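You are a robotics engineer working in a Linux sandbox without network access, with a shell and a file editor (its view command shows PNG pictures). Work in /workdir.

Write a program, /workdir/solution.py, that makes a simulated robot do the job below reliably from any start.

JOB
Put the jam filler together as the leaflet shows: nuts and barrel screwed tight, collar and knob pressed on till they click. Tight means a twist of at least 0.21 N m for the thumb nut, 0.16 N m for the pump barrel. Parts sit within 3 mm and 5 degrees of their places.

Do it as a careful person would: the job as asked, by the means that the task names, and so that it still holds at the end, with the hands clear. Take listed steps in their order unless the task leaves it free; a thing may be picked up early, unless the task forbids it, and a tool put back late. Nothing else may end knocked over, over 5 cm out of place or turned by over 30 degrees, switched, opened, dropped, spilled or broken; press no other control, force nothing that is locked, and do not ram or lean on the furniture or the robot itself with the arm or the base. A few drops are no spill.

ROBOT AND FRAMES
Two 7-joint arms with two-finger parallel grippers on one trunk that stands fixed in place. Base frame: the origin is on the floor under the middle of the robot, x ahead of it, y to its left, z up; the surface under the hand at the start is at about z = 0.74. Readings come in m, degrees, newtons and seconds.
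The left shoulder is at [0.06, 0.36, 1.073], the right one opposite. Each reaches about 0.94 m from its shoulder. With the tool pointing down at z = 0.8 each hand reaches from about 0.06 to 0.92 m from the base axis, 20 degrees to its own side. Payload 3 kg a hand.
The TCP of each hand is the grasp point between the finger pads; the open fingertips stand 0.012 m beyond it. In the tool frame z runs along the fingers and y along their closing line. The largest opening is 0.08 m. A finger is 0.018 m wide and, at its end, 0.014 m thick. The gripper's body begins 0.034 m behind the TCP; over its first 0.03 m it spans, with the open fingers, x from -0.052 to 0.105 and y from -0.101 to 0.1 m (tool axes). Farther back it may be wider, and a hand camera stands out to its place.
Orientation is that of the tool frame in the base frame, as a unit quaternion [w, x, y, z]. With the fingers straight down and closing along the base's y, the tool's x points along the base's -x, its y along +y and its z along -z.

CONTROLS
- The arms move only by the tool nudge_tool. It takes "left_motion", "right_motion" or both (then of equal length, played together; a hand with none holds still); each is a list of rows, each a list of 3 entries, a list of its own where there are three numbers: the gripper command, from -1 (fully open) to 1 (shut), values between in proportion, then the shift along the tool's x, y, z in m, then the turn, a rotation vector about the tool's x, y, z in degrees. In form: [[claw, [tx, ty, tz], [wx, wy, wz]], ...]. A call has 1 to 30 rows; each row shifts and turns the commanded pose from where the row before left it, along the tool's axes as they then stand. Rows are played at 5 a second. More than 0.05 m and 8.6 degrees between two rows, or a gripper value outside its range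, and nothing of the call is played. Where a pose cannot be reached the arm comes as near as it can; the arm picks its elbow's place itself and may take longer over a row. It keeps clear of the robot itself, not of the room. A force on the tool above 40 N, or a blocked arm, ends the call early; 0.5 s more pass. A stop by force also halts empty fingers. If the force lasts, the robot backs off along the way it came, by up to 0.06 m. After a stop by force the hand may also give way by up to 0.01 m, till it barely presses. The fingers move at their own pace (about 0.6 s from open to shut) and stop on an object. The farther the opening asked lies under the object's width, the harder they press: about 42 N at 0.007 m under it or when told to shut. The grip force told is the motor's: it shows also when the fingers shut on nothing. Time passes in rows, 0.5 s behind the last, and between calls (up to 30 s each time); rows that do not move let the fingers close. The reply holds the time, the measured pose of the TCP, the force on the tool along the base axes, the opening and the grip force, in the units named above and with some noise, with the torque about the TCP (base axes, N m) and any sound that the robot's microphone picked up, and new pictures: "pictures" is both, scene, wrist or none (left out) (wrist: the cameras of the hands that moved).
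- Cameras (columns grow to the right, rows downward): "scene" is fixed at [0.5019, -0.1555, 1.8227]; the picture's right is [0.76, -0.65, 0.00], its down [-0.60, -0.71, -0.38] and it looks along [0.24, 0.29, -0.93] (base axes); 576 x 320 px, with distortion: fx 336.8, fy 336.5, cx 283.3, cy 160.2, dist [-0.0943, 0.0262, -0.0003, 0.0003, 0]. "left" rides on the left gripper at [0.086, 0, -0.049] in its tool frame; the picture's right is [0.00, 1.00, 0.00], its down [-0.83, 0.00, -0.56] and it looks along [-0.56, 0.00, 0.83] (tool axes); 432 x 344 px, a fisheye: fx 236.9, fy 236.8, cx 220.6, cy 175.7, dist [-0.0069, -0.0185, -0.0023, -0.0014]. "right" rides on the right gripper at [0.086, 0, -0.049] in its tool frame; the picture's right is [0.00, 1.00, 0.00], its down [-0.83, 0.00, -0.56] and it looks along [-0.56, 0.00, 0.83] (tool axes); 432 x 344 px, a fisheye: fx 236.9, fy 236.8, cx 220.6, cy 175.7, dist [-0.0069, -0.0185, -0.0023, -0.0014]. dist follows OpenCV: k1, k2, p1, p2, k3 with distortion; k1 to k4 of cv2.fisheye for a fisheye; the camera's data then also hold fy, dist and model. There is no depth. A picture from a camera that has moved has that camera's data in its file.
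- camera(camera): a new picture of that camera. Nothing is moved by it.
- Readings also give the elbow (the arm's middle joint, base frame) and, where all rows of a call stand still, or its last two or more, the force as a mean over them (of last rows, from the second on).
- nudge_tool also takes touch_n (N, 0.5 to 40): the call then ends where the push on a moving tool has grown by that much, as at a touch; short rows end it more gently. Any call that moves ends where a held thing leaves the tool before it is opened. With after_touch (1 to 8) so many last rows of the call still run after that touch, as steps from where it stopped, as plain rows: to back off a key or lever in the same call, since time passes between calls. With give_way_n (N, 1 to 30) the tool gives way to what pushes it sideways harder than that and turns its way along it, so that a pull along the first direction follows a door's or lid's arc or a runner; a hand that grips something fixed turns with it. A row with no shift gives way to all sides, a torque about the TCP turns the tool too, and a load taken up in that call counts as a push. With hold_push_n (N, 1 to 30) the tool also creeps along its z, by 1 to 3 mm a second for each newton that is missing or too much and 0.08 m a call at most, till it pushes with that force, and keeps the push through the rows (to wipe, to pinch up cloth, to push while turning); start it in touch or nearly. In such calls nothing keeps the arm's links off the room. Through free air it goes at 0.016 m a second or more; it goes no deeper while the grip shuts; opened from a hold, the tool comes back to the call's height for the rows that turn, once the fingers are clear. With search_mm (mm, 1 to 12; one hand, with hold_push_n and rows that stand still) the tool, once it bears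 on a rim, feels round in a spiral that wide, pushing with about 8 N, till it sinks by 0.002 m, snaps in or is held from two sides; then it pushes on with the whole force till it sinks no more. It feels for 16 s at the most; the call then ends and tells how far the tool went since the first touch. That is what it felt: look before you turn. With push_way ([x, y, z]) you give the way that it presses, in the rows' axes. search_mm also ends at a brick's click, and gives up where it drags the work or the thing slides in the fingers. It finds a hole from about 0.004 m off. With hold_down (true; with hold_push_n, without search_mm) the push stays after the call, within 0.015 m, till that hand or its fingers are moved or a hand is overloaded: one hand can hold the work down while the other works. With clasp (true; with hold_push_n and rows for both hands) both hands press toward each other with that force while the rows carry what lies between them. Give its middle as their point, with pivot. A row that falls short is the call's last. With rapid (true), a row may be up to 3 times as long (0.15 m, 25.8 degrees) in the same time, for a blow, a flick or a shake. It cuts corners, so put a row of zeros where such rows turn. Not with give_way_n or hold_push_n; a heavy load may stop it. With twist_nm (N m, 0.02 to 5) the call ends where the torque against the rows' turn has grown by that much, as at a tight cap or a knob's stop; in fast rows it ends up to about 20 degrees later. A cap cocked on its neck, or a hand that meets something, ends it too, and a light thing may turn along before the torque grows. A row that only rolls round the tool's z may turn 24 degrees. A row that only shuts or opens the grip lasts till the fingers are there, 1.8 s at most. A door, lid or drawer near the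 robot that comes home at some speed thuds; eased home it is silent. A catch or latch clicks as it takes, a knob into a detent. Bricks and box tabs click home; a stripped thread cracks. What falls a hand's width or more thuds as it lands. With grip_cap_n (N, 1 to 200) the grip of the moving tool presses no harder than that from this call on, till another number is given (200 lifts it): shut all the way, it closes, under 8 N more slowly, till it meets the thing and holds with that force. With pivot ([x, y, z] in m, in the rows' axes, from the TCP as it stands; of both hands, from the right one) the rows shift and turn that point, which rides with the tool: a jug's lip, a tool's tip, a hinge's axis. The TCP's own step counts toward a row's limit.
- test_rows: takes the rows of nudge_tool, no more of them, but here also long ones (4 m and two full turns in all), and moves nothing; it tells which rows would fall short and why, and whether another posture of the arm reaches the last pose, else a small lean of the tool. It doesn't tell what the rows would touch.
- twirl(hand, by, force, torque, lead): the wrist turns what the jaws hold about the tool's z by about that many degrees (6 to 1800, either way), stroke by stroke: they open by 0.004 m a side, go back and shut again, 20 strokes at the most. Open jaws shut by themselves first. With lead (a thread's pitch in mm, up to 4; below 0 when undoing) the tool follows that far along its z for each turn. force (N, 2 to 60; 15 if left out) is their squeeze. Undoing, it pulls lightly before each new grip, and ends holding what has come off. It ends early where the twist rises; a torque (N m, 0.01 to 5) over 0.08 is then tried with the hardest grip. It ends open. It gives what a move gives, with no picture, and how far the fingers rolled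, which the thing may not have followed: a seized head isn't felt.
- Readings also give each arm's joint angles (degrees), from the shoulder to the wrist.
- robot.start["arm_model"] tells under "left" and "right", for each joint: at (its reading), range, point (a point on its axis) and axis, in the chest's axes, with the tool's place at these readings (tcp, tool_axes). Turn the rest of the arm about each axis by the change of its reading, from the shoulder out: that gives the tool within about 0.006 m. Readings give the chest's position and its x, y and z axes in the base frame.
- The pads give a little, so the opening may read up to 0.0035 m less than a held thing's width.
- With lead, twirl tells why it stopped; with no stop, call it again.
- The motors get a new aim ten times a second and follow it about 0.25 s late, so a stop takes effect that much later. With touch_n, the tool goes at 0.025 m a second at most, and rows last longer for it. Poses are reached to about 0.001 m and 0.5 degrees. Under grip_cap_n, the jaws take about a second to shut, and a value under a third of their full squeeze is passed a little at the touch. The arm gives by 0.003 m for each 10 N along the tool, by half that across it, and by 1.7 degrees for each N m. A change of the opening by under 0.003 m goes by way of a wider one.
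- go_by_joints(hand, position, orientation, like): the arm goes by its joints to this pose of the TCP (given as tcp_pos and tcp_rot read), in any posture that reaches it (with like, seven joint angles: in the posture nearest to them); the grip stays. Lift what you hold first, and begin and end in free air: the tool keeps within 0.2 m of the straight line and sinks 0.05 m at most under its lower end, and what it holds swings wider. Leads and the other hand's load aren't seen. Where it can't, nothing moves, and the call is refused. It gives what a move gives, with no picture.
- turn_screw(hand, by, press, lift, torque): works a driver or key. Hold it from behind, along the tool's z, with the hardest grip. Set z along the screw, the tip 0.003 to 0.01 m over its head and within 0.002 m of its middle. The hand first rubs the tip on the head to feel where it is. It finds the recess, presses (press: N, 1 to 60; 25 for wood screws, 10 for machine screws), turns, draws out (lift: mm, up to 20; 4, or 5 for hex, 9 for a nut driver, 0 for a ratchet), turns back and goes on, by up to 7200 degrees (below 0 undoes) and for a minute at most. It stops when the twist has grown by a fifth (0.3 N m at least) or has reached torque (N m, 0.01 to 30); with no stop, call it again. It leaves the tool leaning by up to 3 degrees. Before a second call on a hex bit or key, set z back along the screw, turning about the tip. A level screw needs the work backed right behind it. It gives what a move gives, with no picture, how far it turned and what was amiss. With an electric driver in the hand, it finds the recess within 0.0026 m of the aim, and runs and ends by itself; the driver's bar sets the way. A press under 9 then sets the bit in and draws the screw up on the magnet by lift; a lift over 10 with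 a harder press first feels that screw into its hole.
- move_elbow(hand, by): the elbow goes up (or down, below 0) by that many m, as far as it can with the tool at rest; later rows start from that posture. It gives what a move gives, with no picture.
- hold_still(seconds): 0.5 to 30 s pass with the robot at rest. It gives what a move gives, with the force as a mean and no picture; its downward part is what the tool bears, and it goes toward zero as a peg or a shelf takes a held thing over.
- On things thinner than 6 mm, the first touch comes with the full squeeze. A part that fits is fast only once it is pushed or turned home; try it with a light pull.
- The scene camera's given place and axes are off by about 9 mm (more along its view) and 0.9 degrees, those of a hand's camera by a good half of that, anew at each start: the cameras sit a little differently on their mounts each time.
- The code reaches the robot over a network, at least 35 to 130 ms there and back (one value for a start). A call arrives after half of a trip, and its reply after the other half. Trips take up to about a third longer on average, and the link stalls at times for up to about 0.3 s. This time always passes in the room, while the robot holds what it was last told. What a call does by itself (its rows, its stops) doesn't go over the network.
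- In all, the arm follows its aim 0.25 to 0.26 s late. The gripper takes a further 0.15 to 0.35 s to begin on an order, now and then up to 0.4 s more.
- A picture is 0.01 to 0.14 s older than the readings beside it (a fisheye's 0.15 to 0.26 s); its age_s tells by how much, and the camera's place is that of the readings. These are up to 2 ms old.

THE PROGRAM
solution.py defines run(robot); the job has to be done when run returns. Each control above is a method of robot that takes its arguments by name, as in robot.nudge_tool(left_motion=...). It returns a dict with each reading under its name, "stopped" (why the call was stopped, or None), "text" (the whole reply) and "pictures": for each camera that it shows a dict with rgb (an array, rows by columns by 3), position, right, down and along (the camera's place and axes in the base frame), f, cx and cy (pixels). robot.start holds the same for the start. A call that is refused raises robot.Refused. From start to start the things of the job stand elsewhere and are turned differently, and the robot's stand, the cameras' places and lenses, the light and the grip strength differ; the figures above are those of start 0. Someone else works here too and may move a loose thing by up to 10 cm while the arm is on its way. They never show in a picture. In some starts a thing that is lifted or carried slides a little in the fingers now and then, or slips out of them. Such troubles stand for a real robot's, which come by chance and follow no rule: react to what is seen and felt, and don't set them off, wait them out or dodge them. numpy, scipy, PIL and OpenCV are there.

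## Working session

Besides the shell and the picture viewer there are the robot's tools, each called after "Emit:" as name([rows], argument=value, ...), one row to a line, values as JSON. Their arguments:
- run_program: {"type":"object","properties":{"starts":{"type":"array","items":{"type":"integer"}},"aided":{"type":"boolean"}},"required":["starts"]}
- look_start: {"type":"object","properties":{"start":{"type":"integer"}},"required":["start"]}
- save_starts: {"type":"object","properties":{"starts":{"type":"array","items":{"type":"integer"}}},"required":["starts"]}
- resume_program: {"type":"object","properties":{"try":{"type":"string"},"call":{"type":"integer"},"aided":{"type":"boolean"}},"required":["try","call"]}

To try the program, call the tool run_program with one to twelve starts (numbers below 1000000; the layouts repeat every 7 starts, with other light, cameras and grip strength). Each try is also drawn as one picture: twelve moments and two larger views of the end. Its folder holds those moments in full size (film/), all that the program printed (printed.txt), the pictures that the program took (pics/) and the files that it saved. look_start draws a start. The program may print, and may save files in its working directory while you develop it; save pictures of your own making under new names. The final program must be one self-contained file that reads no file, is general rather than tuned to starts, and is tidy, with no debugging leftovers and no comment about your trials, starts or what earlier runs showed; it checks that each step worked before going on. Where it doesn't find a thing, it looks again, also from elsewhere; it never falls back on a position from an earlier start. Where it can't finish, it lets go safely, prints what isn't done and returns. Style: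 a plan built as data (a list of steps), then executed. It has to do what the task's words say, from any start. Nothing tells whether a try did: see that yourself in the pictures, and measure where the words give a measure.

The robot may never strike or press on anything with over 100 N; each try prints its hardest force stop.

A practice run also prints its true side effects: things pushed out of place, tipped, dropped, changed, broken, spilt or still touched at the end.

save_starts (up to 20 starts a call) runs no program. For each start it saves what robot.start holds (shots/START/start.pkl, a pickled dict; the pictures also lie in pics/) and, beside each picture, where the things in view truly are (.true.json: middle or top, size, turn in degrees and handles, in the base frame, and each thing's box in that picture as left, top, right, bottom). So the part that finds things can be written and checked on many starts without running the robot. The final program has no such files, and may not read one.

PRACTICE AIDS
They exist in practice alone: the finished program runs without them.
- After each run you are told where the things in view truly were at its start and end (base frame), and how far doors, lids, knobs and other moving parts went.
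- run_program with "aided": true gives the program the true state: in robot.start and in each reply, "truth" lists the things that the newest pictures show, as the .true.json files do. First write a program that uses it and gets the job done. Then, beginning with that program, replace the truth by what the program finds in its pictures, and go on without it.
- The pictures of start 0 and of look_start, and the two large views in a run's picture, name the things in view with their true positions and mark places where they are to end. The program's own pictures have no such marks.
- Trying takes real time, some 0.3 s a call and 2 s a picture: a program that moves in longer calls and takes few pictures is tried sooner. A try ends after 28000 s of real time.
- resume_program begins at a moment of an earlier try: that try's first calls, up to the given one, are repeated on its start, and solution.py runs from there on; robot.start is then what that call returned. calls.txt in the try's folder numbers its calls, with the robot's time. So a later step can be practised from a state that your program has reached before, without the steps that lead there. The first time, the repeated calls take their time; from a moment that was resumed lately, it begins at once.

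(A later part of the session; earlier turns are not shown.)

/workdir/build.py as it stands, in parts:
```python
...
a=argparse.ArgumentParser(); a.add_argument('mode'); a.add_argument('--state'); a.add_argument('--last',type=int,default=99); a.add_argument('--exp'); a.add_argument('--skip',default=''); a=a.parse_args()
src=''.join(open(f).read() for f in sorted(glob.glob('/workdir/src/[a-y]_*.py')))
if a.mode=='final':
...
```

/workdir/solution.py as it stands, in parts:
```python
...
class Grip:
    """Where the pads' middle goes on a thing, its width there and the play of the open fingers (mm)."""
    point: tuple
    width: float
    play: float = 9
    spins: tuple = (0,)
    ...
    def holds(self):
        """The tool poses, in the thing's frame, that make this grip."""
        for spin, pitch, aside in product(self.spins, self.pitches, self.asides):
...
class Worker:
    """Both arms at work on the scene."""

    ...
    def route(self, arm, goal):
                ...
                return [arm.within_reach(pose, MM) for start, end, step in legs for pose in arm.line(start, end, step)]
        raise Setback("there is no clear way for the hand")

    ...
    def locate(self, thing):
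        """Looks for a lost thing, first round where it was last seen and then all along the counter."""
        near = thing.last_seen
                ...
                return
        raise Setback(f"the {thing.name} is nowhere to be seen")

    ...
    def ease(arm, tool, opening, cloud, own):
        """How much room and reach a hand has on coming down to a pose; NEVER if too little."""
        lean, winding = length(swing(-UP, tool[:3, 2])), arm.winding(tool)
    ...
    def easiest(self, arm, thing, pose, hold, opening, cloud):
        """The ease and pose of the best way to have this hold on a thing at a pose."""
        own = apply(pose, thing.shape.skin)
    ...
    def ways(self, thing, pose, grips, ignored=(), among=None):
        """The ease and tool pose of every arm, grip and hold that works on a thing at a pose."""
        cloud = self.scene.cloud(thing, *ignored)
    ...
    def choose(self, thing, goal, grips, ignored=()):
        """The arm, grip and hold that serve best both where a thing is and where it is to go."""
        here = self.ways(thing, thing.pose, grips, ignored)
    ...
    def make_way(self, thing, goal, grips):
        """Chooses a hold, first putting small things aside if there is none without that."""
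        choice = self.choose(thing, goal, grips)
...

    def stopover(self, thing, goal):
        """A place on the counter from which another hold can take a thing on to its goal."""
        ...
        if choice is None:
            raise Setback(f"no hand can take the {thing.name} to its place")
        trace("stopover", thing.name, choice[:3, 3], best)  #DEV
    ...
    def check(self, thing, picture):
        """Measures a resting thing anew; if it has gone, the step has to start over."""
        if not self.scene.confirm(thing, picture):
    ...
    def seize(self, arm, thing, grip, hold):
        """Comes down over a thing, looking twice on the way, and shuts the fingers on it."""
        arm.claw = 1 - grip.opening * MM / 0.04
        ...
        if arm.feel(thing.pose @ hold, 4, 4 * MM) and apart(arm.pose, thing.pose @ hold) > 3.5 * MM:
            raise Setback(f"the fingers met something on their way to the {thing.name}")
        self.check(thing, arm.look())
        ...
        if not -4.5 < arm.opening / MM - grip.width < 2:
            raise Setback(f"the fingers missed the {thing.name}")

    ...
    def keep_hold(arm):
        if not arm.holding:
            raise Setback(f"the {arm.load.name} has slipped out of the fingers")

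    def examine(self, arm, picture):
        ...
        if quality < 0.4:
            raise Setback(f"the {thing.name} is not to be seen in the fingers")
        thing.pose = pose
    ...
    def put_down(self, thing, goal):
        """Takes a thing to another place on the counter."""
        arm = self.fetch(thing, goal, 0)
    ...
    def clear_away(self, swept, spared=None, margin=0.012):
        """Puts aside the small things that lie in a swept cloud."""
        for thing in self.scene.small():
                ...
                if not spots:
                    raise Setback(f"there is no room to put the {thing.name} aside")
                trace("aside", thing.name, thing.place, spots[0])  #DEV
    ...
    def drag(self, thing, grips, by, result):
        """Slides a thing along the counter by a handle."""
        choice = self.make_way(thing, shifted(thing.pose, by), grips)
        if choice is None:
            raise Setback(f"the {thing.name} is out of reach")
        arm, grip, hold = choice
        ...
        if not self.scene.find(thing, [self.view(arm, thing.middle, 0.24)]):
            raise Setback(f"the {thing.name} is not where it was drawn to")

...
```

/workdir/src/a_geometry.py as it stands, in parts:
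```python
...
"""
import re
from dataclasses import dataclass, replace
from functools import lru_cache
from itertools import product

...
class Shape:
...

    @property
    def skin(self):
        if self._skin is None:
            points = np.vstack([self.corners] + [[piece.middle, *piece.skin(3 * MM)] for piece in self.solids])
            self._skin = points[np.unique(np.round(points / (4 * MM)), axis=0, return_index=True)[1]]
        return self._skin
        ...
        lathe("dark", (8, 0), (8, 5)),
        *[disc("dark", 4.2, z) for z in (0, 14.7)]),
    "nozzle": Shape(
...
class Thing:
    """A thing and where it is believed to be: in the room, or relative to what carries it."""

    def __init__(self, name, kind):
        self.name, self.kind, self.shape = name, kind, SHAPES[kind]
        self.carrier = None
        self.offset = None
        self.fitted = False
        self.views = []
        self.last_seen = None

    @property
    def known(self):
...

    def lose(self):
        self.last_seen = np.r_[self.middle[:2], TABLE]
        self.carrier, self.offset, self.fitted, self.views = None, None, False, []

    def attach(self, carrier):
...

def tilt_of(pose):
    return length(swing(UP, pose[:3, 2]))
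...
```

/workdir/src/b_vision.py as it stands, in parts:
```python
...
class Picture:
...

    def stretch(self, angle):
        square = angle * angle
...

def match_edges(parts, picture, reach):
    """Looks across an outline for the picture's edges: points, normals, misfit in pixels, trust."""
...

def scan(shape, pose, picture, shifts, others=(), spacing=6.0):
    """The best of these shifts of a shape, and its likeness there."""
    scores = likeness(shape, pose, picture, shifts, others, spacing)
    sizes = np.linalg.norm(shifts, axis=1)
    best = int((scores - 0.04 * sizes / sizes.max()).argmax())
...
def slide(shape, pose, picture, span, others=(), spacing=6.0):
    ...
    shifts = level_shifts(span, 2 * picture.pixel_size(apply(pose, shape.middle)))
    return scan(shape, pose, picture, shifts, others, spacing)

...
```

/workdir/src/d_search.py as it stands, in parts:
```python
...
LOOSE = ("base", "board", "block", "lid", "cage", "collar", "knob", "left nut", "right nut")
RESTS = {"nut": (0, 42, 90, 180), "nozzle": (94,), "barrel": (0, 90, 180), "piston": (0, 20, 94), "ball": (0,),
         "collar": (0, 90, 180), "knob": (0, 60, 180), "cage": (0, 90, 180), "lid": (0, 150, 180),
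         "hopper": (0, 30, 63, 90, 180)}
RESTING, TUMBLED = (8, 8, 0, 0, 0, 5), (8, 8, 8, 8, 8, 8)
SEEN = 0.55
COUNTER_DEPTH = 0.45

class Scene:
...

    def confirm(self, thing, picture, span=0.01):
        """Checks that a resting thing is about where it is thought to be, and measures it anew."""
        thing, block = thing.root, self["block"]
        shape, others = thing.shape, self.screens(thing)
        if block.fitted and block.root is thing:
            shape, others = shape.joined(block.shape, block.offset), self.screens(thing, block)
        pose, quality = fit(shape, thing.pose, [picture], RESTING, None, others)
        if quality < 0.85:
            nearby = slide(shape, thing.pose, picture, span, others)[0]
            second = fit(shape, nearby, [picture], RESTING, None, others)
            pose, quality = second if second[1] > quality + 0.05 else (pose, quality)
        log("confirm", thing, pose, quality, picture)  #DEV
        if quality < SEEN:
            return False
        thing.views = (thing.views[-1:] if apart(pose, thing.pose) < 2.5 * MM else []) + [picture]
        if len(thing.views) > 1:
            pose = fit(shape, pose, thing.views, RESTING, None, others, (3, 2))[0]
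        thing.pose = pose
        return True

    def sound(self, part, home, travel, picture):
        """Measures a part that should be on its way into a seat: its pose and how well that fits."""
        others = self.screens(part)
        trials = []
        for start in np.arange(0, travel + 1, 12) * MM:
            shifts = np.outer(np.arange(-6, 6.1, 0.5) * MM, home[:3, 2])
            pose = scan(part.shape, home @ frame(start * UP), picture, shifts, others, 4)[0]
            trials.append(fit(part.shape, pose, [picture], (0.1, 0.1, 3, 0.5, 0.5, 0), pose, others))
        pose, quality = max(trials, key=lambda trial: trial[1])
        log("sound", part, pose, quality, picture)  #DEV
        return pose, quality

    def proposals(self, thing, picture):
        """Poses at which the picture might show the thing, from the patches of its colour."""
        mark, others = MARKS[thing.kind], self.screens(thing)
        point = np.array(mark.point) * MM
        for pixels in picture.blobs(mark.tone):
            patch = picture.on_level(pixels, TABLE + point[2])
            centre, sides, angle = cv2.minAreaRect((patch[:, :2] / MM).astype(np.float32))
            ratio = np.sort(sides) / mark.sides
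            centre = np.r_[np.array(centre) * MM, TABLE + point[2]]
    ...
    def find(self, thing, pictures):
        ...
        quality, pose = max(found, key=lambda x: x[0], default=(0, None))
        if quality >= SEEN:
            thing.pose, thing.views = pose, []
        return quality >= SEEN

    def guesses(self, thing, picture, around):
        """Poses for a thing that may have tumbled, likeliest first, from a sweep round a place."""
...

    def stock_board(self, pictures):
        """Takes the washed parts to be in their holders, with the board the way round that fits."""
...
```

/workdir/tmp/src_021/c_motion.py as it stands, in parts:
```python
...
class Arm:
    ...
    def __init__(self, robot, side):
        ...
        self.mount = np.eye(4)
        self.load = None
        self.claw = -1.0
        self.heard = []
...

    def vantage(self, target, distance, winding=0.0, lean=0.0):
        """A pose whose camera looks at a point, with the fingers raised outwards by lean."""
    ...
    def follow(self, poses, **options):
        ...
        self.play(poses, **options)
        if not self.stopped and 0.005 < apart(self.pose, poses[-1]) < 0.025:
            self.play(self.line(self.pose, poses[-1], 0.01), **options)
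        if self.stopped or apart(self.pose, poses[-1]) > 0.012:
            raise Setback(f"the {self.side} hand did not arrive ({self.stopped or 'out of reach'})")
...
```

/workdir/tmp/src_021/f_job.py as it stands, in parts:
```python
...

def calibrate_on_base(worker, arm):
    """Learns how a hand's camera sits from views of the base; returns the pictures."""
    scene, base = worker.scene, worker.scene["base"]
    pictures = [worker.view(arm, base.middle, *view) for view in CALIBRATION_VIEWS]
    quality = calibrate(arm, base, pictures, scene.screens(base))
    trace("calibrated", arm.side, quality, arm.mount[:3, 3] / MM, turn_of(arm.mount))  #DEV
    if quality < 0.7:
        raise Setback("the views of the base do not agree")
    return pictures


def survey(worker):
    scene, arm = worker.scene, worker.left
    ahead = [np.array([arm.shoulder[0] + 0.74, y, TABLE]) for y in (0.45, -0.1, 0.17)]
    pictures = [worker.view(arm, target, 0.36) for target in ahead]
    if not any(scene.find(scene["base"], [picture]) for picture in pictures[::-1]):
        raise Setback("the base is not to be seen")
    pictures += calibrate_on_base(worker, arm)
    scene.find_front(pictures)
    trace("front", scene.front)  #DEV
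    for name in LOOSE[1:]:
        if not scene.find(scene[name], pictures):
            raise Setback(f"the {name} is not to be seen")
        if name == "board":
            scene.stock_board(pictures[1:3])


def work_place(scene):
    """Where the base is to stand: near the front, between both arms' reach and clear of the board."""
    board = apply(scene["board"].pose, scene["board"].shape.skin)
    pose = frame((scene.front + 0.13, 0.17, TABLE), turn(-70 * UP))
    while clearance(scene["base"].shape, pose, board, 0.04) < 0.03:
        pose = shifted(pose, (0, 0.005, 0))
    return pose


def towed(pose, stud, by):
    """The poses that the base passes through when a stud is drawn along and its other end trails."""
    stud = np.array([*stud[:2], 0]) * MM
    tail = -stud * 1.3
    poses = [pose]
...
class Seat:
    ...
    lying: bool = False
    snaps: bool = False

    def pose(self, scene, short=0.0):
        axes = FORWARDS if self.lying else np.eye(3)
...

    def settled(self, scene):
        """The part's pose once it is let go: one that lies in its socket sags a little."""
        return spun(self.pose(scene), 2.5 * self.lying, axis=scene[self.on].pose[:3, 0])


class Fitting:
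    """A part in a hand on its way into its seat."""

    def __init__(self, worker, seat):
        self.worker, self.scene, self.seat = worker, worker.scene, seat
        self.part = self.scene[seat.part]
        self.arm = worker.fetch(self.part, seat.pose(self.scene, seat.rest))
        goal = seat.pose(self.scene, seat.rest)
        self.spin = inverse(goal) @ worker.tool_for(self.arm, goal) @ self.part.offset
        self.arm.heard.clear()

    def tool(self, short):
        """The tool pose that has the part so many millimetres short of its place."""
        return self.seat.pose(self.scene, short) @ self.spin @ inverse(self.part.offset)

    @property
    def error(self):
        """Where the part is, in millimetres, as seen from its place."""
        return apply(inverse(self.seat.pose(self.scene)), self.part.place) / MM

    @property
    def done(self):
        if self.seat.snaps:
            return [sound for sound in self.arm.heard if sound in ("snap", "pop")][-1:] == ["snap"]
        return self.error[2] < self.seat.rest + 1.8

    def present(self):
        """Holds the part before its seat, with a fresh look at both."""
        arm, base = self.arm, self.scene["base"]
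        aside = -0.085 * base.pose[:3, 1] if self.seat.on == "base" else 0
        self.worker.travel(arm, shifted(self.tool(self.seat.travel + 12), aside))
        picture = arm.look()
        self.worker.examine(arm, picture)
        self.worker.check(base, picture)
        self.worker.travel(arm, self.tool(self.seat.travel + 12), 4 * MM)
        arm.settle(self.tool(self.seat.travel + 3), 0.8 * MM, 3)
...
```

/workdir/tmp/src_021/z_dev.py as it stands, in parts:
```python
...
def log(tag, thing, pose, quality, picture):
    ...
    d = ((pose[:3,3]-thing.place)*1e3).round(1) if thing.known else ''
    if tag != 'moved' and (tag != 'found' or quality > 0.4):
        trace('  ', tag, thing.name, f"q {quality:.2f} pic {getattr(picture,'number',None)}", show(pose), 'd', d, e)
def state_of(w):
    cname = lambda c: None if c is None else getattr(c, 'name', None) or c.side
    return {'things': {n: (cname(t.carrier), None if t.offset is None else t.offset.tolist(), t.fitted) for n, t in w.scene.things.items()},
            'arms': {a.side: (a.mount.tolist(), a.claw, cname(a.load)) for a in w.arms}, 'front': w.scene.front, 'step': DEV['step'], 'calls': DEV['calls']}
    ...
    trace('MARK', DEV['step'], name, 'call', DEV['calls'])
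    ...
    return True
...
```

```bash
cd /workdir && python3 - <<'EOF'
from ed import *
# ---------------- geometry
sub('a_','''        *[disc("dark", 4.2, z) for z in (0, 14.7)]),''','''        disc("faint", 7.8, 0),
        *[disc("dark", 4.2, z) for z in (0, 14.7)]),''',
'''        self.fitted = False
        self.views = []
        self.last_seen = None
''','''        self.fitted = False
        self.finished = False
        self.views = []
        self.last_pose = None
''',
'''        self.last_seen = np.r_[self.middle[:2], TABLE]
        self.carrier, self.offset, self.fitted, self.views = None, None, False, []
''','''        self.last_pose = self.pose
        self.carrier, self.offset, self.fitted, self.finished, self.views = None, None, False, False, []
''',
'''    """A thing and where it is believed to be: in the room, or relative to what carries it."""
''','''    """A thing and where it is believed to be: in the room, or relative to what carries it.

    It is fitted once it is in its seat, and finished once it is fast there and has been checked.
    """
''',
'''    def lose(self):''','''    @property
    def lost(self):
        return self.offset is None and self.last_pose is not None

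    def lose(self):''',
'import re\n','import copy\nimport re\nfrom collections import Counter\n')
# ---------------- vision
sub('b_','''    def stretch(self, angle):''','''    def carried(self, move):
        """The picture as if the hand, with all that it holds, had been moved."""
        other = copy.copy(self)
        other.told, other.hands = move @ self.told, [(shape, move @ pose) for shape, pose in self.hands]
        return other

    def stretch(self, angle):''',
'''def match_edges(parts''','''def extent(shape, pose, picture, others=()):
    """About how many pixels of a shape's outline are in sight."""
    return 6 * sum(len(points) for _, points, _, _ in outline(shape, pose, picture, others, 6))


def match_edges(parts''',
'''def scan(shape, pose, picture, shifts, others=(), spacing=6.0):
    """The best of these shifts of a shape, and its likeness there."""
    scores = likeness(shape, pose, picture, shifts, others, spacing)
''','''def scan(shape, pose, pictures, shifts, others=(), spacing=6.0):
    """The best of these shifts of a shape, and its likeness there."""
    scores = np.mean([likeness(shape, pose, picture, shifts, others, spacing) for picture in pictures], axis=0)
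''',
'''    return scan(shape, pose, picture, shifts, others, spacing)''','''    return scan(shape, pose, [picture], shifts, others, spacing)''')
# ---------------- motion
sub('c_','''        if not self.stopped and 0.005 < apart(self.pose, poses[-1]) < 0.025:
            self.play(self.line(self.pose, poses[-1], 0.01), **options)
''','''        if not self.stopped and apart(self.pose, poses[-1]) > 0.005:
            nearest = int(np.argmin([apart(self.pose, pose) for pose in poses]))
            self.play(self.line(self.pose, poses[nearest], 0.01) + poses[nearest + 1:], **options)
''',
'''    def vantage(self''','''    def overhead(self, target, height, winding=0.0):
        """A pose whose camera is straight above a point and has it well inside the picture."""
        axes = tool_axes(self.facing(target) + self.outward * winding, 12)
        return self.within_reach(frame(target + height * UP - axes @ self.CAMERA_PLACE, axes), 5 * MM)

    def vantage(self''',
'''        self.load = None
        self.claw''','''        self.load = None
        self.claw''')
# ---------------- search
between('d_','    def confirm(self','    def proposals(self','''    def confirm(self, thing, picture, span=0.01):
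        """Measures a resting thing anew; false if the picture shows that it is not about where it was."""
        thing, block = thing.root, self["block"]
        shape, others = thing.shape, self.screens(thing)
        if block.fitted and block.root is thing:
            shape, others = shape.joined(block.shape, block.offset), self.screens(thing, block)
        if extent(shape, thing.pose, picture, others) < 1.5 * shape.radius / picture.pixel_size(thing.middle):
            trace("   hidden", thing.name, picture.number)  #DEV
            return True
        pose, quality = fit(shape, thing.pose, [picture], RESTING, None, others)
        if quality < 0.85:
            nearby = slide(shape, thing.pose, picture, span, others)[0]
            second = fit(shape, nearby, [picture], RESTING, None, others)
            pose, quality = second if second[1] > quality + 0.05 else (pose, quality)
        log("confirm", thing, pose, quality, picture)  #DEV
        if quality < min(SEEN, 0.8 * thing.merit):
            return False
        thing.views = (thing.views[-1:] if apart(pose, thing.pose) < 2.5 * MM else []) + [picture]
        if len(thing.views) > 1:
            pose = fit(shape, pose, thing.views, RESTING, None, others, (3, 2))[0]
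        thing.pose = pose
        return True

    def refresh(self, pictures):
        """Measures anew the loose things that these pictures show well; one that has gone is lost."""
        for thing in self.known():
            near = [picture for picture in pictures if picture.shows(picture.project(thing.middle), 50)
                    and picture.pixel_size(thing.middle) < 1.4 * MM]
            if thing.carrier is None and near and not any(self.confirm(thing, picture, 0.02) for picture in near):
                thing.lose()

    def sound(self, part, home, expected, travel, picture):
        """Measures a part that should be on its way into a seat: its pose and how well that fits."""
        others, play = self.screens(part), (0.1, 0.1, 3, 0.5, 0.5, 0)
        start = home @ frame(expected * MM * UP)
        pose, quality = fit(part.shape, start, [picture], play, start, others)
        shifts = np.outer(np.arange(-6, 6.1, 0.5) * MM, home[:3, 2])
        for short in np.arange(0, travel + 1, 12) * MM:
            start = scan(part.shape, home @ frame(short * UP), [picture], shifts, others, 4)[0]
            trial = fit(part.shape, start, [picture], play, start, others)
            pose, quality = trial if trial[1] > quality + 0.1 else (pose, quality)
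        log("sound", part, pose, quality, picture)  #DEV
        return pose, quality

''')
sub('a_','''        self.last_pose = None
''','''        self.merit = 1.0
        self.last_pose = None
''')
sub('d_','''        point = np.array(mark.point) * MM
        for pixels''','''        point = np.array(mark.point) * MM
        if thing.lost:
            last = rested(thing.shape, ground(apply(thing.last_pose, thing.shape.middle)), bearing(thing.last_pose[:3, 0]))
            yield slide(thing.shape, last, picture, 0.1, others, 12)[0]
        for pixels''')
sub('a_','''def tilt_of(pose):''','''def ground(point):
    return np.r_[point[:2], TABLE]


def tilt_of(pose):''')
between('d_','    def guesses(self','    def stock_board(self','''    def guesses(self, thing, picture, around, span):
        """Poses for a thing that may have tumbled, likeliest first, from a sweep round a place."""
        shape = thing.shape
        step = max(2.4 * MM, shape.radius / 15)
        cell = level_shifts(15 * step, step)
        attitudes = [(yaw, tilt) for tilt in RESTS[thing.kind] for yaw in np.linspace(
            0, 360, int(2.4 * shape.radius * np.sin(np.radians(tilt)) / step) + 1, endpoint=False)]
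        taken = self.cloud(thing)
        taken = cKDTree(taken[taken[:, 2] > TABLE + 0.013, :2])
        found = []
        for spot in ground(around) + level_shifts(max(0.0, span - 15 * step), 30 * step):
            places = spot + cell
            shifts = cell[picture.shows(picture.project(places)) & (taken.query(places[:, :2])[0] > 2 * MM)
                          & (np.abs(places[:, 0] - self.front - COUNTER_DEPTH / 2) < COUNTER_DEPTH / 2)]
            blur = max(2.0, 0.8 * step / picture.pixel_size(spot))
            for yaw, tilt in attitudes if len(shifts) else ():
                pose = rested(shape, spot, yaw, tilt)
                scores = likeness(shape, pose, picture, shifts, (), 4 * blur, blur)
                found.append((scores.max(), shifted(pose, shifts[scores.argmax()])))
        return [pose for _, pose in sorted(found, key=first, reverse=True)]

    def weigh(self, thing, pose, pictures):
        """Fits a thing freely; the merit is less where it is hidden, hangs in the air or lies in the counter."""
        shape, others = thing.shape, self.screens(thing)
        middle = frame(apply(pose, shape.middle))
        pose, quality = fit(shape, pose, pictures, TUMBLED, middle, others, (6, 4, 3, 2))
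        lean = swing(pose[:3, 2], UP * np.sign(pose[2, 2]))
        if length(lean) < 14:
            level = spun(pose, 1, apply(pose, shape.middle), lean)
            level = fit(shape, level, pictures, (3, 3, 3, 0, 0, 3), middle, others, (3, 2))
            pose, quality = level if level[1] > quality - 0.04 else (pose, quality)
        shown, whole = (sum(extent(shape, pose, view, screens) for view in pictures) for screens in (others, ()))
        gap = min(lowest(shape, pose) - TABLE, max(0.0, clearance(shape, pose, self.cloud(thing)) - MM))
        merit = quality - 0.3 * (1 - shown / max(whole, 1)) - 0.03 * max(0.0, abs(gap) / MM - 1)
        log("weigh", thing, pose, merit, pictures[-1])  #DEV
        return merit * self.vacant(thing, pose), pose

    def hunt(self, thing, pictures, around, span):
        """The merits and poses, best first, that a thing may have in several pictures of one place."""
        starts = []
        for picture in pictures[:2]:
            tried = []
            swept = thing.kind != "block"
            for pose in self.guesses(thing, picture, around, span) if swept else self.proposals(thing, picture):
                middle = apply(pose, thing.shape.middle)
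                if len(tried) < 40 and sum(length(middle - other) < 0.02 for other in tried) < 1.2 / span:
                    tried.append(middle)
                    ray = picture.eye[:3, 3] - middle
                    starts.append(scan(thing.shape, pose, pictures, np.outer(np.arange(30) * MM, ray / ray[2])))
        starts = [pose for pose, _ in sorted(starts, key=lambda start: -start[1])[:24]]
        if thing.name in RACK and self["board"].known:
            starts.append(self["board"].pose @ RACK[thing.name])
        return sorted((self.weigh(thing, pose, pictures) for pose in starts), key=first, reverse=True)

    def suspects(self, thing, pictures, around):
        """The few places round a point that are worth a closer look for a thing."""
        places = []
        for merit, pose in self.hunt(thing, pictures, around, 0.17):
            middle = apply(pose, thing.shape.middle)
            if merit > 0.42 and all(length(middle - other) > 0.03 for other in places):
                places.append(middle)
        return places[:3]

''')
sub('d_','''RESTS = {"nut": (0, 42, 90, 180), "nozzle": (94,), "barrel": (0, 90, 180), "piston": (0, 20, 94), "ball": (0,),
         "collar": (0, 90, 180), "knob": (0, 60, 180), "cage": (0, 90, 180), "lid": (0, 150, 180),
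         "hopper": (0, 30, 63, 90, 180)}
''','''RESTS = {
    "block": (0,), "nut": (0, 42, 90, 180), "nozzle": (94,), "barrel": (0, 90, 180), "piston": (0, 94),
    "collar": (0, 90, 180), "knob": (0, 60, 180), "cage": (0, 90, 180), "ball": (0,),
    "hopper": (0, 63, 90, 180), "lid": (0,),
}
''','''        if quality >= SEEN:
            thing.pose, thing.views = pose, []
''','''        if quality >= SEEN:
            thing.pose, thing.views, thing.merit = pose, [], 1.0
''')
EOF
cat > src/e_handling.py <<'EOF'


# ---------------------------------------------------------------- handling things

@dataclass(frozen=True)
class Grip:
    """Where the pads' middle goes on a thing, its width there and the play of the open fingers (mm).

    At a pitch of 0 the fingers come from the thing's top, at 180 from its foot.
    """
    point: tuple
    width: float
    play: float = 9
    spins: tuple = (0,)
    pitches: tuple = tuple(range(-140, 141, 10))
    asides: tuple = (0,)
    depth: float = 3

    @property
    def opening(self):
        return round(self.width + 2 * self.play)

    def holds(self):
        """The tool poses, in the thing's frame, that make this grip."""
        for spin, pitch, aside in product(self.spins, self.pitches, self.asides):
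            axes = tool_axes(spin, pitch)
            yield frame((self.point + axes @ (0, aside, -self.depth)) * MM, axes)


ALL_ROUND = tuple(range(0, 360, 15))
FROM_FOOT = tuple(range(90, 271, 10))
GRIPS = {
    "block": [Grip((0, 0, 19), 48, 11, spins=(0, 180), pitches=(0,))],
    "nut": [Grip((0, 0, 11), 28), Grip((0, 0, 10), 28, pitches=FROM_FOOT, depth=9)],
    "nozzle": [Grip((0, 0, 31), 18.4, 7), Grip((0, 0, 29), 18.4, 7, depth=7.5)],
    "barrel": [Grip((0, 0, 60), 27.8), Grip((0, 0, 35), 35.6), Grip((0, 0, 13), 27.8, pitches=FROM_FOOT)],
    "piston": [Grip((0, 0, 98), 7.9), Grip((0, 0, 14), 19.6, 7, pitches=FROM_FOOT, depth=7.5)],
    "collar": [Grip((0, 0, 13), 36.8), Grip((0, 0, 6), 36.8, pitches=FROM_FOOT, depth=5)],
    "knob": [Grip((0, 0, 23), 37), Grip((0, 0, 5), 16.6, pitches=FROM_FOOT, depth=4)],
    "cage": [Grip((0, 0, 29), 27.4), Grip((0, 0, 7), 27.4, pitches=FROM_FOOT)],
    "ball": [Grip((0, 0, 9), 18, 6, depth=7.5)],
    "hopper": [Grip((0, 0, 88), 3.2, 8, pitches=(0, 10, 20, -20, 40), asides=(-46.4, 46.4)),
               Grip((0, 0, 10), 35.4, pitches=FROM_FOOT)],
    "lid": [Grip((0, 0, 27), 23)],
}
NEVER = -np.inf
MEETING = np.array([0.62, 0, TABLE + 0.28])
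VIEWPOINTS = ((0, 0), (-80, 15), (60, 15))


def sweep(shape, poses, every=3):
    return np.vstack([apply(pose, shape.skin[::every]) for pose in poses])


def spins_of(thing):
    return (0,) if thing.kind in ("base", "block") else ALL_ROUND


def drawn_back(tool, by):
    return tool @ frame((0, 0, -by))


class Worker:
    """Both arms at work on the scene."""

    def __init__(self, robot):
        self.arms = self.left, self.right = Arm(robot, "left"), Arm(robot, "right")
        self.scene = Scene()
        self.reserved = np.zeros((0, 3))
        self.tried = Counter()

    def other(self, arm):
        return self.left if arm is self.right else self.right

    # ------------------------------------------------------------ getting about

    @staticmethod
    def room(arm, pose, cloud, floor=TABLE):
        """How near a hand and its load come to a cloud or to a height."""
        shapes = [(HAND, pose), (arm.fingers, pose)] + ([(arm.load.shape, pose @ arm.load.offset)] if arm.load else [])
        return min(min(clearance(shape, at, cloud), lowest(shape, at) - floor) for shape, at in shapes)

    def route(self, arm, goal):
        """Poses that go up, across and down to a goal, no higher than what lies between calls for."""
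        cloud = self.scene.cloud(arm.load)
        floor = TABLE + (0.008 if arm.load else 0.033 if apart(arm.pose, goal) < 0.08 else 0.088)
        heights = arm.pose[2, 3], goal[2, 3]
        for height in np.r_[0, np.arange(min(heights), 1.16, 0.012)]:
            over_start = shifted(arm.pose, UP * max(0, height - heights[0]))
            over_goal = shifted(goal, UP * max(0, height - heights[1]))
            across = [arm.within_reach(pose, 6 * MM) for pose in [over_start] + arm.line(over_start, over_goal, 0.015)]
            if all(self.room(arm, pose, cloud, floor) >= 0.012 for pose in across):
                legs = (arm.pose, over_start, 0.025, 1), (over_start, over_goal, 0.04, 6), (over_goal, goal, 0.025, 1)
                return [arm.within_reach(pose, spare * MM)
                        for start, end, step, spare in legs for pose in arm.line(start, end, step)]
        raise Setback("there is no clear way for the hand")

    def withdraw(self, arm):
        if apart(arm.pose, arm.rest) > 0.03:
            arm.follow(self.route(arm, arm.rest))

    def travel(self, arm, goal):
        self.withdraw(self.other(arm))
        arm.follow(self.route(arm, goal))

    def look_from(self, arm, pose):
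        """Takes a picture from a pose, or from as far above it as there is room."""
        cloud = self.scene.cloud(arm.load)
        while self.room(arm, pose, cloud) < 0.015:
            pose = arm.within_reach(shifted(pose, 0.01 * UP), 0.01)
        self.travel(arm, pose)
        return arm.look()

    def view(self, arm, target, distance, winding=0.0, lean=0.0):
        return self.look_from(arm, arm.vantage(target, distance, winding, lean))

    def views(self, target, distance):
        """Pictures of a place from three sides, by the nearer hand unless one is loaded."""
        arm = max(self.arms, key=lambda arm: (arm.load is not None, -length(target - arm.shoulder)))
        return [self.view(arm, target, distance, *viewpoint) for viewpoint in VIEWPOINTS]

    def locate(self, thing):
        """Looks for a lost thing, first round where it was last seen and then all along the counter."""
        scene = self.scene
        last = ground(apply(thing.last_pose, thing.shape.middle))
        along = [np.array([scene.front + 0.22, y, TABLE]) for y in (0.55, 0.3, 0.05, -0.2)]
        best = 0.0, None
        for target in [last] + sorted(along, key=lambda target: length(target - last)):
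            pictures = self.views(target, 0.27)
            trace("LOST", thing.name, pictures[0].number, target, [(t['centre'], t['yaw'], t['tilt']) for t in DEV['truth'] if KIND.get(t['name']) == thing.kind])  #DEV
            scene.refresh(pictures)
            if thing.kind not in RESTS:
                if scene.find(thing, pictures):
                    return
                continue
            for place in scene.suspects(thing, pictures, target):
                close = self.views(place, 0.15 + thing.shape.radius)
                best = max([best] + scene.hunt(thing, close, place, 0.03), key=first)
                trace("CLOSE", thing.name, close[0].number, place, best[0])  #DEV
                if best[0] > 0.75:
                    break
            if best[0] > 0.75:
                break
        thing.merit, pose = best
        if thing.merit < 0.48:
            raise Setback(f"the {thing.name} is nowhere to be seen")
        if thing.kind != "block":
            pose = frame(pose[:3, 3], attitude(bearing(pose[:3, 2]), tilt_of(pose)))
        log("LOCATED", thing, pose, thing.merit, pictures[0])  #DEV
        thing.pose = pose

    # ------------------------------------------------------------ choosing a hold

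    @staticmethod
    def ease(arm, tool, widths, cloud, own, leeway=0.0):
        """How much room and reach a hand has on coming down to a pose; NEVER if too little."""
        lean, askew = length(swing(-UP, tool[:3, 2])), abs(tool[2, 1])
        if lean > 52 + 4 * leeway / MM or askew > 0.25:
            return NEVER
        winding, slack = arm.winding(tool), min(arm.slack(tool), arm.slack(shifted(tool, 0.04 * UP)))
        if not -180 < winding < 95 or slack < 4 * MM - leeway:
            return NEVER
        shut, wide = (fingers(round(width)) for width in widths)
        body = lowest(HAND, tool) - TABLE
        tips = min(lowest(wide, tool) - TABLE, clearance(shut, tool, cloud))
        for rise in (0, 0.015, 0.03, 0.05, 0.08):
            pose = shifted(tool, rise * UP)
            body = min(body, clearance(HAND, pose, cloud), clearance(HAND, pose, own))
            tips = min(tips, clearance(wide, pose, cloud))
            if body < 4 * MM - leeway or tips < 0.7 * MM - leeway:
                return NEVER
        room = (min(body, 0.015) + min(tips, 0.004) + min(slack, 0.012) / 2) / MM
        return room - 0.1 * lean - 10 * askew - 0.015 * abs(winding)

    def easiest(self, arm, thing, pose, hold, widths, cloud, leeway=0.0):
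        """The ease and pose of the best way to have this hold on a thing at a pose."""
        own = apply(pose, thing.shape.skin)
        tools = [pose @ frame(axes=turn(UP * spin)) @ hold for spin in spins_of(thing)]
        return max(((self.ease(arm, tool, widths, cloud, own, leeway), tool) for tool in tools), key=first)

    def ways(self, thing, pose, grips, ignored=(), among=None):
        """The ease and tool pose of every arm, grip and hold that works on a thing at a pose."""
        cloud = self.scene.cloud(thing, *ignored)
        found = {(arm, grip, index): self.easiest(arm, thing, pose, hold, (grip.width, grip.opening), cloud)
                 for arm in self.arms for grip in grips for index, hold in enumerate(grip.holds())
                 if among is None or (arm, grip, index) in among}
        return {key: way for key, way in found.items() if way[0] > NEVER}

    def choose(self, thing, goal, grips, ignored=()):
        """The arm, grip and hold that serve best both where a thing is and where it is to go."""
        here = self.ways(thing, thing.pose, grips, ignored)
        there = self.ways(thing, goal, grips, ignored, here)
        merits = {key: here[key][0] + there[key][0] - 12 * grips.index(key[1]) - 3 * self.tried[key] for key in there}
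        if not merits:
            return None
        key = max(merits, key=merits.get)
        self.tried[key] += 1
        trace("choose", thing.name, key[0].side, grips.index(key[1]), merits[key], round(key[0].winding(here[key][1])), round(length(split(here[key][1], 0)[1])), round(length(split(there[key][1], 0)[1])))  #DEV
        return key[0], key[1], inverse(thing.pose) @ here[key][1]

    def make_way(self, thing, goal, grips):
        """Chooses a hold, first putting small things aside if there is none without that."""
        choice = self.choose(thing, goal, grips)
        if choice is None:
            choice = self.choose(thing, goal, grips, self.scene.small())
            if choice is not None:
                self.clear_for(thing, choice[1], [pose @ choice[2] for pose in (thing.pose, goal)])
        return choice

    def tool_for(self, arm, goal):
        """The best tool pose that has the load at a goal, or None."""
        thing, width = arm.load, arm.opening / MM + 1
        ease, tool = self.easiest(arm, thing, goal, inverse(thing.offset), (width, width + 11),
                                  self.scene.cloud(thing), 2.5 * MM)
        return tool if ease > NEVER else None

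    # ------------------------------------------------------------ taking and leaving

    def check(self, thing, picture):
        """Measures a resting thing anew; if it has gone, the step has to start over."""
        if not self.scene.confirm(thing, picture):
            thing.root.lose()
            raise Setback(f"the {thing.root.name} is not where it was")

    @staticmethod
    def shut_on(arm, thing, grip):
        arm.grip(0)
        if not max(1, grip.width - 4.5) < arm.opening / MM < grip.width + 2:
            raise Setback(f"the fingers missed the {thing.name}")

    def seize(self, arm, thing, grip, hold):
        """Comes down over a thing, looking twice on the way, and shuts the fingers on it."""
        arm.claw = 1 - grip.opening * MM / 0.04
        self.travel(arm, shifted(thing.pose @ hold, 0.045 * UP))
        self.check(thing, arm.look())
        arm.settle(shifted(thing.pose @ hold, 0.045 * UP), 3 * MM)
        if arm.feel(thing.pose @ hold, 4, 4 * MM) and apart(arm.pose, thing.pose @ hold) > 3.5 * MM:
            raise Setback(f"the fingers met something on their way to the {thing.name}")
        self.check(thing, arm.look())
        arm.settle(thing.pose @ hold, 0.8 * MM, 3)
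        self.shut_on(arm, thing, grip)

    @staticmethod
    def take_up(arm, thing, hold):
        """Notes that a thing now rides in the fingers, which have centred it between them."""
        error = apply(inverse(thing.pose @ hold), arm.pose[:3, 3])
        thing.last_pose = thing.pose
        thing.carrier, thing.offset = arm, frame(-error * (1, 0, 1)) @ inverse(hold)
        arm.load, thing.views, thing.fitted, thing.merit = thing, [], False, 1.0

    def pick(self, thing, arm, grip, hold):
        self.seize(arm, thing, grip, hold)
        self.take_up(arm, thing, hold)

    @staticmethod
    def keep_hold(arm):
        if not arm.holding:
            raise Setback(f"the {arm.load.name} has slipped out of the fingers")

    def deliver(self, arm, tool):
        """Carries the load to a pose and measures how it sits, for it may have slid or turned on the way."""
        self.travel(arm, arm.within_reach(shifted(tool, 0.03 * UP), 3 * MM))
        above, early = arm.pose, arm.look()
        self.keep_hold(arm)
        arm.move(arm.within_reach(tool, MM), 0.012)
        late = arm.look()
        self.keep_hold(arm)
        thing, tool = arm.load, arm.pose
        pictures = [early.carried(tool @ inverse(above)), late]
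        pose, quality = fit(thing.shape, thing.pose, pictures, (1, 0.3, 0.5, 0.3, 0.5, 0.4), tool)
        shifts = np.array(list(product(np.arange(-14, 14.1), [0], np.arange(-8, 22.1)))) * MM @ tool[:3, :3].T
        starts = [scan(thing.shape, spun(thing.pose, pitch, tool[:3, 3], tool[:3, 1]), pictures, shifts)
                  for pitch in (0, -8, 8, -16, 16, -26, 26)]
        for start, _ in starts[:1] + sorted(starts[1:], key=lambda start: -start[1])[:2]:
            slid = fit(thing.shape, start, pictures, (3, 0.3, 3, 0.3, 3, 0.4), tool)
            pose, quality = slid if slid[1] > quality + 0.1 else (pose, quality)
        log("held", thing, pose, quality, late)  #DEV
        if quality < 0.35:
            raise Setback(f"the {thing.name} is not to be seen in the fingers")
        thing.pose = pose
        return early, late

    @staticmethod
    def let_go(arm, play=6 * MM, way=0.04 * UP):
        """Opens the fingers and takes them away."""
        arm.grip(arm.opening + 2 * play)
        if arm.load:
            arm.load.attach(None)
            arm.load = None
        arm.move(arm.within_reach(shifted(arm.pose, way), MM), 0.012)

    def fetch(self, thing, goal, detours=2):
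        """Gets a thing into a hand that can take it to a goal; returns the arm and its pose there."""
        if thing.carrier not in self.arms:
            choice = self.make_way(thing, goal, GRIPS[thing.kind])
            if choice is not None:
                self.pick(thing, *choice)
        arm = thing.carrier
        tool = self.tool_for(arm, goal) if arm in self.arms else None
        if tool is not None:
            return arm, tool
        if not detours:
            raise Setback(f"no hand can take the {thing.name} to its place")
        if arm in self.arms:
            self.set_aside(arm)
        else:
            self.restand(thing, goal)
        return self.fetch(thing, goal, detours - 1)

    def put_down(self, thing, goal):
        """Takes a thing to another place on the counter."""
        arm, tool = self.fetch(thing, goal, 0)
        self.deliver(arm, shifted(tool, 0.022 * UP))
        tool = shifted(tool, UP * (TABLE - lowest(thing.shape, tool @ thing.offset)))
        arm.feel(shifted(tool, -3 * MM * UP), 2, 2 * MM)
        self.keep_hold(arm)
        self.let_go(arm)
        thing.pose = shifted(goal, (thing.middle - apply(goal, thing.shape.middle)) * (1, 1, 0))

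    # ------------------------------------------------------------ making room

    def places(self, thing, near, tilt, swept=(), count=8):
        """Poses on bare parts of the counter, well apart and off the swept clouds; roomy and near ones first."""
        taken = np.vstack([self.scene.cloud(thing), self.reserved, *swept])[:, :2]
        footprint = apply(rested(thing.shape, np.zeros(3), 0, tilt), thing.shape.corners)[:, :2]
        radius = float(np.linalg.norm(footprint, axis=1).max())
        spread = self.scene.cloud()[:, 1]
        spots = np.array([(x, y, TABLE) for x in np.arange(self.scene.front + max(radius + 0.025, 0.05), 0.9, 0.01)
                          for y in np.arange(min(spread.min(), -0.2) - 0.03, max(spread.max(), 0.5) + 0.03, 0.01)])
        room = cKDTree(taken).query(spots[:, :2])[0] - radius
        order = np.argsort(np.linalg.norm(spots - near, axis=1) - 6 * np.minimum(room, 0.05))
        chosen = []
        for spot in spots[order][room[order] > 0.012]:
            if len(chosen) < count and all(length(spot - other) > 0.04 for other in chosen):
                chosen.append(spot)
        yaws = range(0, 360, 45) if tilt % 180 else (0,)
        return [rested(thing.shape, spot, yaw, tilt) for spot in chosen for yaw in yaws]

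    def set_aside(self, arm):
        """Frees a hand by putting its load down, the right way up if that can be done."""
        thing = arm.load
        goals = [thing.last_pose] if thing.kind == "block" else []
        for tilt in RESTS[thing.kind]:
            goals += self.places(thing, ground(thing.middle), tilt)
        for goal in goals:
            if self.tool_for(arm, goal) is not None:
                return self.put_down(thing, goal)
        raise Setback(f"there is no room to put the {thing.name} down")

    def clear_away(self, swept, spared=None, margin=0.012):
        """Puts aside the small things that lie in a swept cloud."""
        for thing in self.scene.small():
            if thing is not spared and clearance(thing.shape, thing.pose, swept) < margin:
                arm = self.right if thing.name in RACK else self.left
                goals = [goal for goal in self.places(thing, ground(thing.middle), 0, [swept], 30)
                         if arm.slack(frame(goal[:3, 3] + 0.02 * UP, FINGERS_DOWN)) > 0.015]
                if not goals:
                    raise Setback(f"there is no room to put the {thing.name} aside")
                trace("aside", thing.name, thing.place, goals[0][:3, 3])  #DEV
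                self.put_down(thing, goals[0])

    def clear_for(self, thing, grip, tools):
        """Puts aside what is in the way of a hand that comes down to these poses."""
        tools = [shifted(tool, rise * UP) for tool in tools for rise in (0, 0.03)]
        self.clear_away(np.vstack([sweep(shape, tools) for shape in (HAND, fingers(grip.opening))]), thing, 0.005)

    def drag(self, thing, grips, by, result):
        """Slides a thing along the counter by a handle."""
        choice = self.make_way(thing, shifted(thing.pose, by), grips)
        if choice is None:
            raise Setback(f"the {thing.name} is out of reach")
        arm, grip, hold = choice
        self.seize(arm, thing, grip, hold)
        arm.play(arm.line(arm.pose, shifted(arm.pose, by), 5 * MM))
        self.let_go(arm, 0.012)
        thing.pose, thing.views = result, []
        if not self.scene.find(thing, [self.view(arm, thing.middle, 0.24)]):
            thing.lose()
            raise Setback(f"the {thing.name} is not where it was drawn to")

    # ------------------------------------------------------------ changing the hold

    def restand(self, thing, goal):
        """Puts a thing where, and the way up that, a hand can take it on to its goal."""
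        upright, *others = RESTS[thing.kind]
        spot = self.stopover(thing, goal, upright)
        if spot is None and abs(tilt_of(thing.pose) - upright) > 30:
            spot = self.turn_over(thing, upright)
        for tilt in others:
            if spot is None and tilt < tilt_of(thing.pose) + 10:
                spot = self.stopover(thing, goal, tilt)
        if spot is None:
            raise Setback(f"no hand can take the {thing.name} to its place")
        self.put_down(thing, spot)

    def stopover(self, thing, goal, tilt):
        """A pose on the counter that one hold can bring a thing to and another take it on from, or None."""
        grips = GRIPS[thing.kind]
        start = self.ways(thing, thing.pose, grips, self.scene.small()).keys()
        end = self.ways(thing, goal, grips).keys()
        best, choice = NEVER, None
        for pose in self.places(thing, np.array([self.scene.front + 0.1, 0, TABLE]), tilt, count=4 if tilt else 12):
            there = self.ways(thing, pose, grips, among=start | end)
            merit = sum(max((there[key][0] for key in side & there.keys()), default=NEVER) for side in (start, end))
            if merit > best:
                best, choice = merit, pose
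        trace("stopover", thing.name, tilt, choice is not None and choice[:3, 3], best)  #DEV
        return choice

    def meeting(self, giver, given, taken):
        """The merit and pose of a thing between the hands, with these holds on it, that suit the wrists best."""
        across = unit(given[:3, 2] - taken[:3, 2])
        side = unit(np.cross(across, given[:3, 1]))
        axes = turn(UP * 90 * (1 + giver.outward)) @ np.array([side, across, np.cross(side, across)])
        best = NEVER, None
        for roll in ALL_ROUND:
            pose = frame(axes=turn((0, roll, 0)) @ axes)
            pose = shifted(pose, MEETING - apply(pose, (given + taken)[:3, 3] / 2))
            tools = (giver, pose @ given), (self.other(giver), pose @ taken)
            if all(tool[2, 2] < 0.02 and abs(tool[0, 2]) < 0.3 and -170 < arm.winding(tool) < 130 for arm, tool in tools):
                best = max(best, (-sum(tool[2, 2] + 0.01 * abs(arm.winding(tool)) for arm, tool in tools), pose), key=first)
        return best

    def takeover(self, thing, giver, given, width, offers):
        """The best of the other hand's offers to take a thing that is so held: merit, grip, hold, meeting."""
        steps = (0, 0.015, 0.03, 0.06)
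        leaving = [drawn_back(given, by) for by in steps]
        cloud = np.vstack([sweep(HAND, leaving, 2), sweep(fingers(round(width)), [given], 1),
                           sweep(fingers(round(width) + 12), leaving, 1)])
        best = NEVER, None, None, None
        for (arm, grip, index), spin in product(offers, (0, 90, 180, 270)):
            if arm is not giver:
                taken = frame(axes=turn(UP * (bearing(given[:3, 1]) + spin))) @ list(grip.holds())[index]
                coming = [drawn_back(taken, by) for by in steps]
                tips = min(clearance(fingers(round(grip.width)), taken, cloud),
                           *[clearance(fingers(grip.opening), tool, cloud) for tool in coming])
                body = min(clearance(HAND, tool, cloud) for tool in coming) if tips > 2 * MM else 0
                if body > 6 * MM:
                    comfort, pose = self.meeting(giver, given, taken)
                    merit = (min(tips, 0.006) + body / 2) / MM + comfort + offers[arm, grip, index][0] / 2
                    best = max(best, (merit, grip, taken, pose), key=first)
        return best

    def turn_over(self, thing, tilt):
        """Passes a thing from hand to hand so that it can be put down at a tilt; returns where, or None."""
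        grips = GRIPS[thing.kind]
        spots, offers = {}, {}
        for arm in self.arms:
            for spot in self.places(thing, np.array([self.scene.front + 0.1, 0.1 * arm.outward, TABLE]), tilt):
                found = {key: way for key, way in self.ways(thing, spot, grips).items() if key[0] is arm}
                if len(found) >= 3:
                    spots[arm] = spot
                    offers.update(sorted(found.items(), key=lambda item: -item[1][0])[:6])
                    break
        picks = self.ways(thing, thing.pose, grips) or self.ways(thing, thing.pose, grips, self.scene.small())
        merits = {key: ease + self.takeover(thing, key[0], inverse(thing.pose) @ tool, key[1].width, offers)[0]
                  for key, (ease, tool) in sorted(picks.items(), key=lambda item: -item[1][0])[:16]}
        if max(merits.values(), default=NEVER) == NEVER:
            return None
        giver, grip, _ = key = max(merits, key=merits.get)
        given = inverse(thing.pose) @ picks[key][1]
        trace("turn over", thing.name, giver.side, grips.index(grip), merits[key], round(length(split(picks[key][1], 0)[1])))  #DEV
        self.clear_for(thing, grip, [picks[key][1]])
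        self.pick(thing, giver, grip, given)
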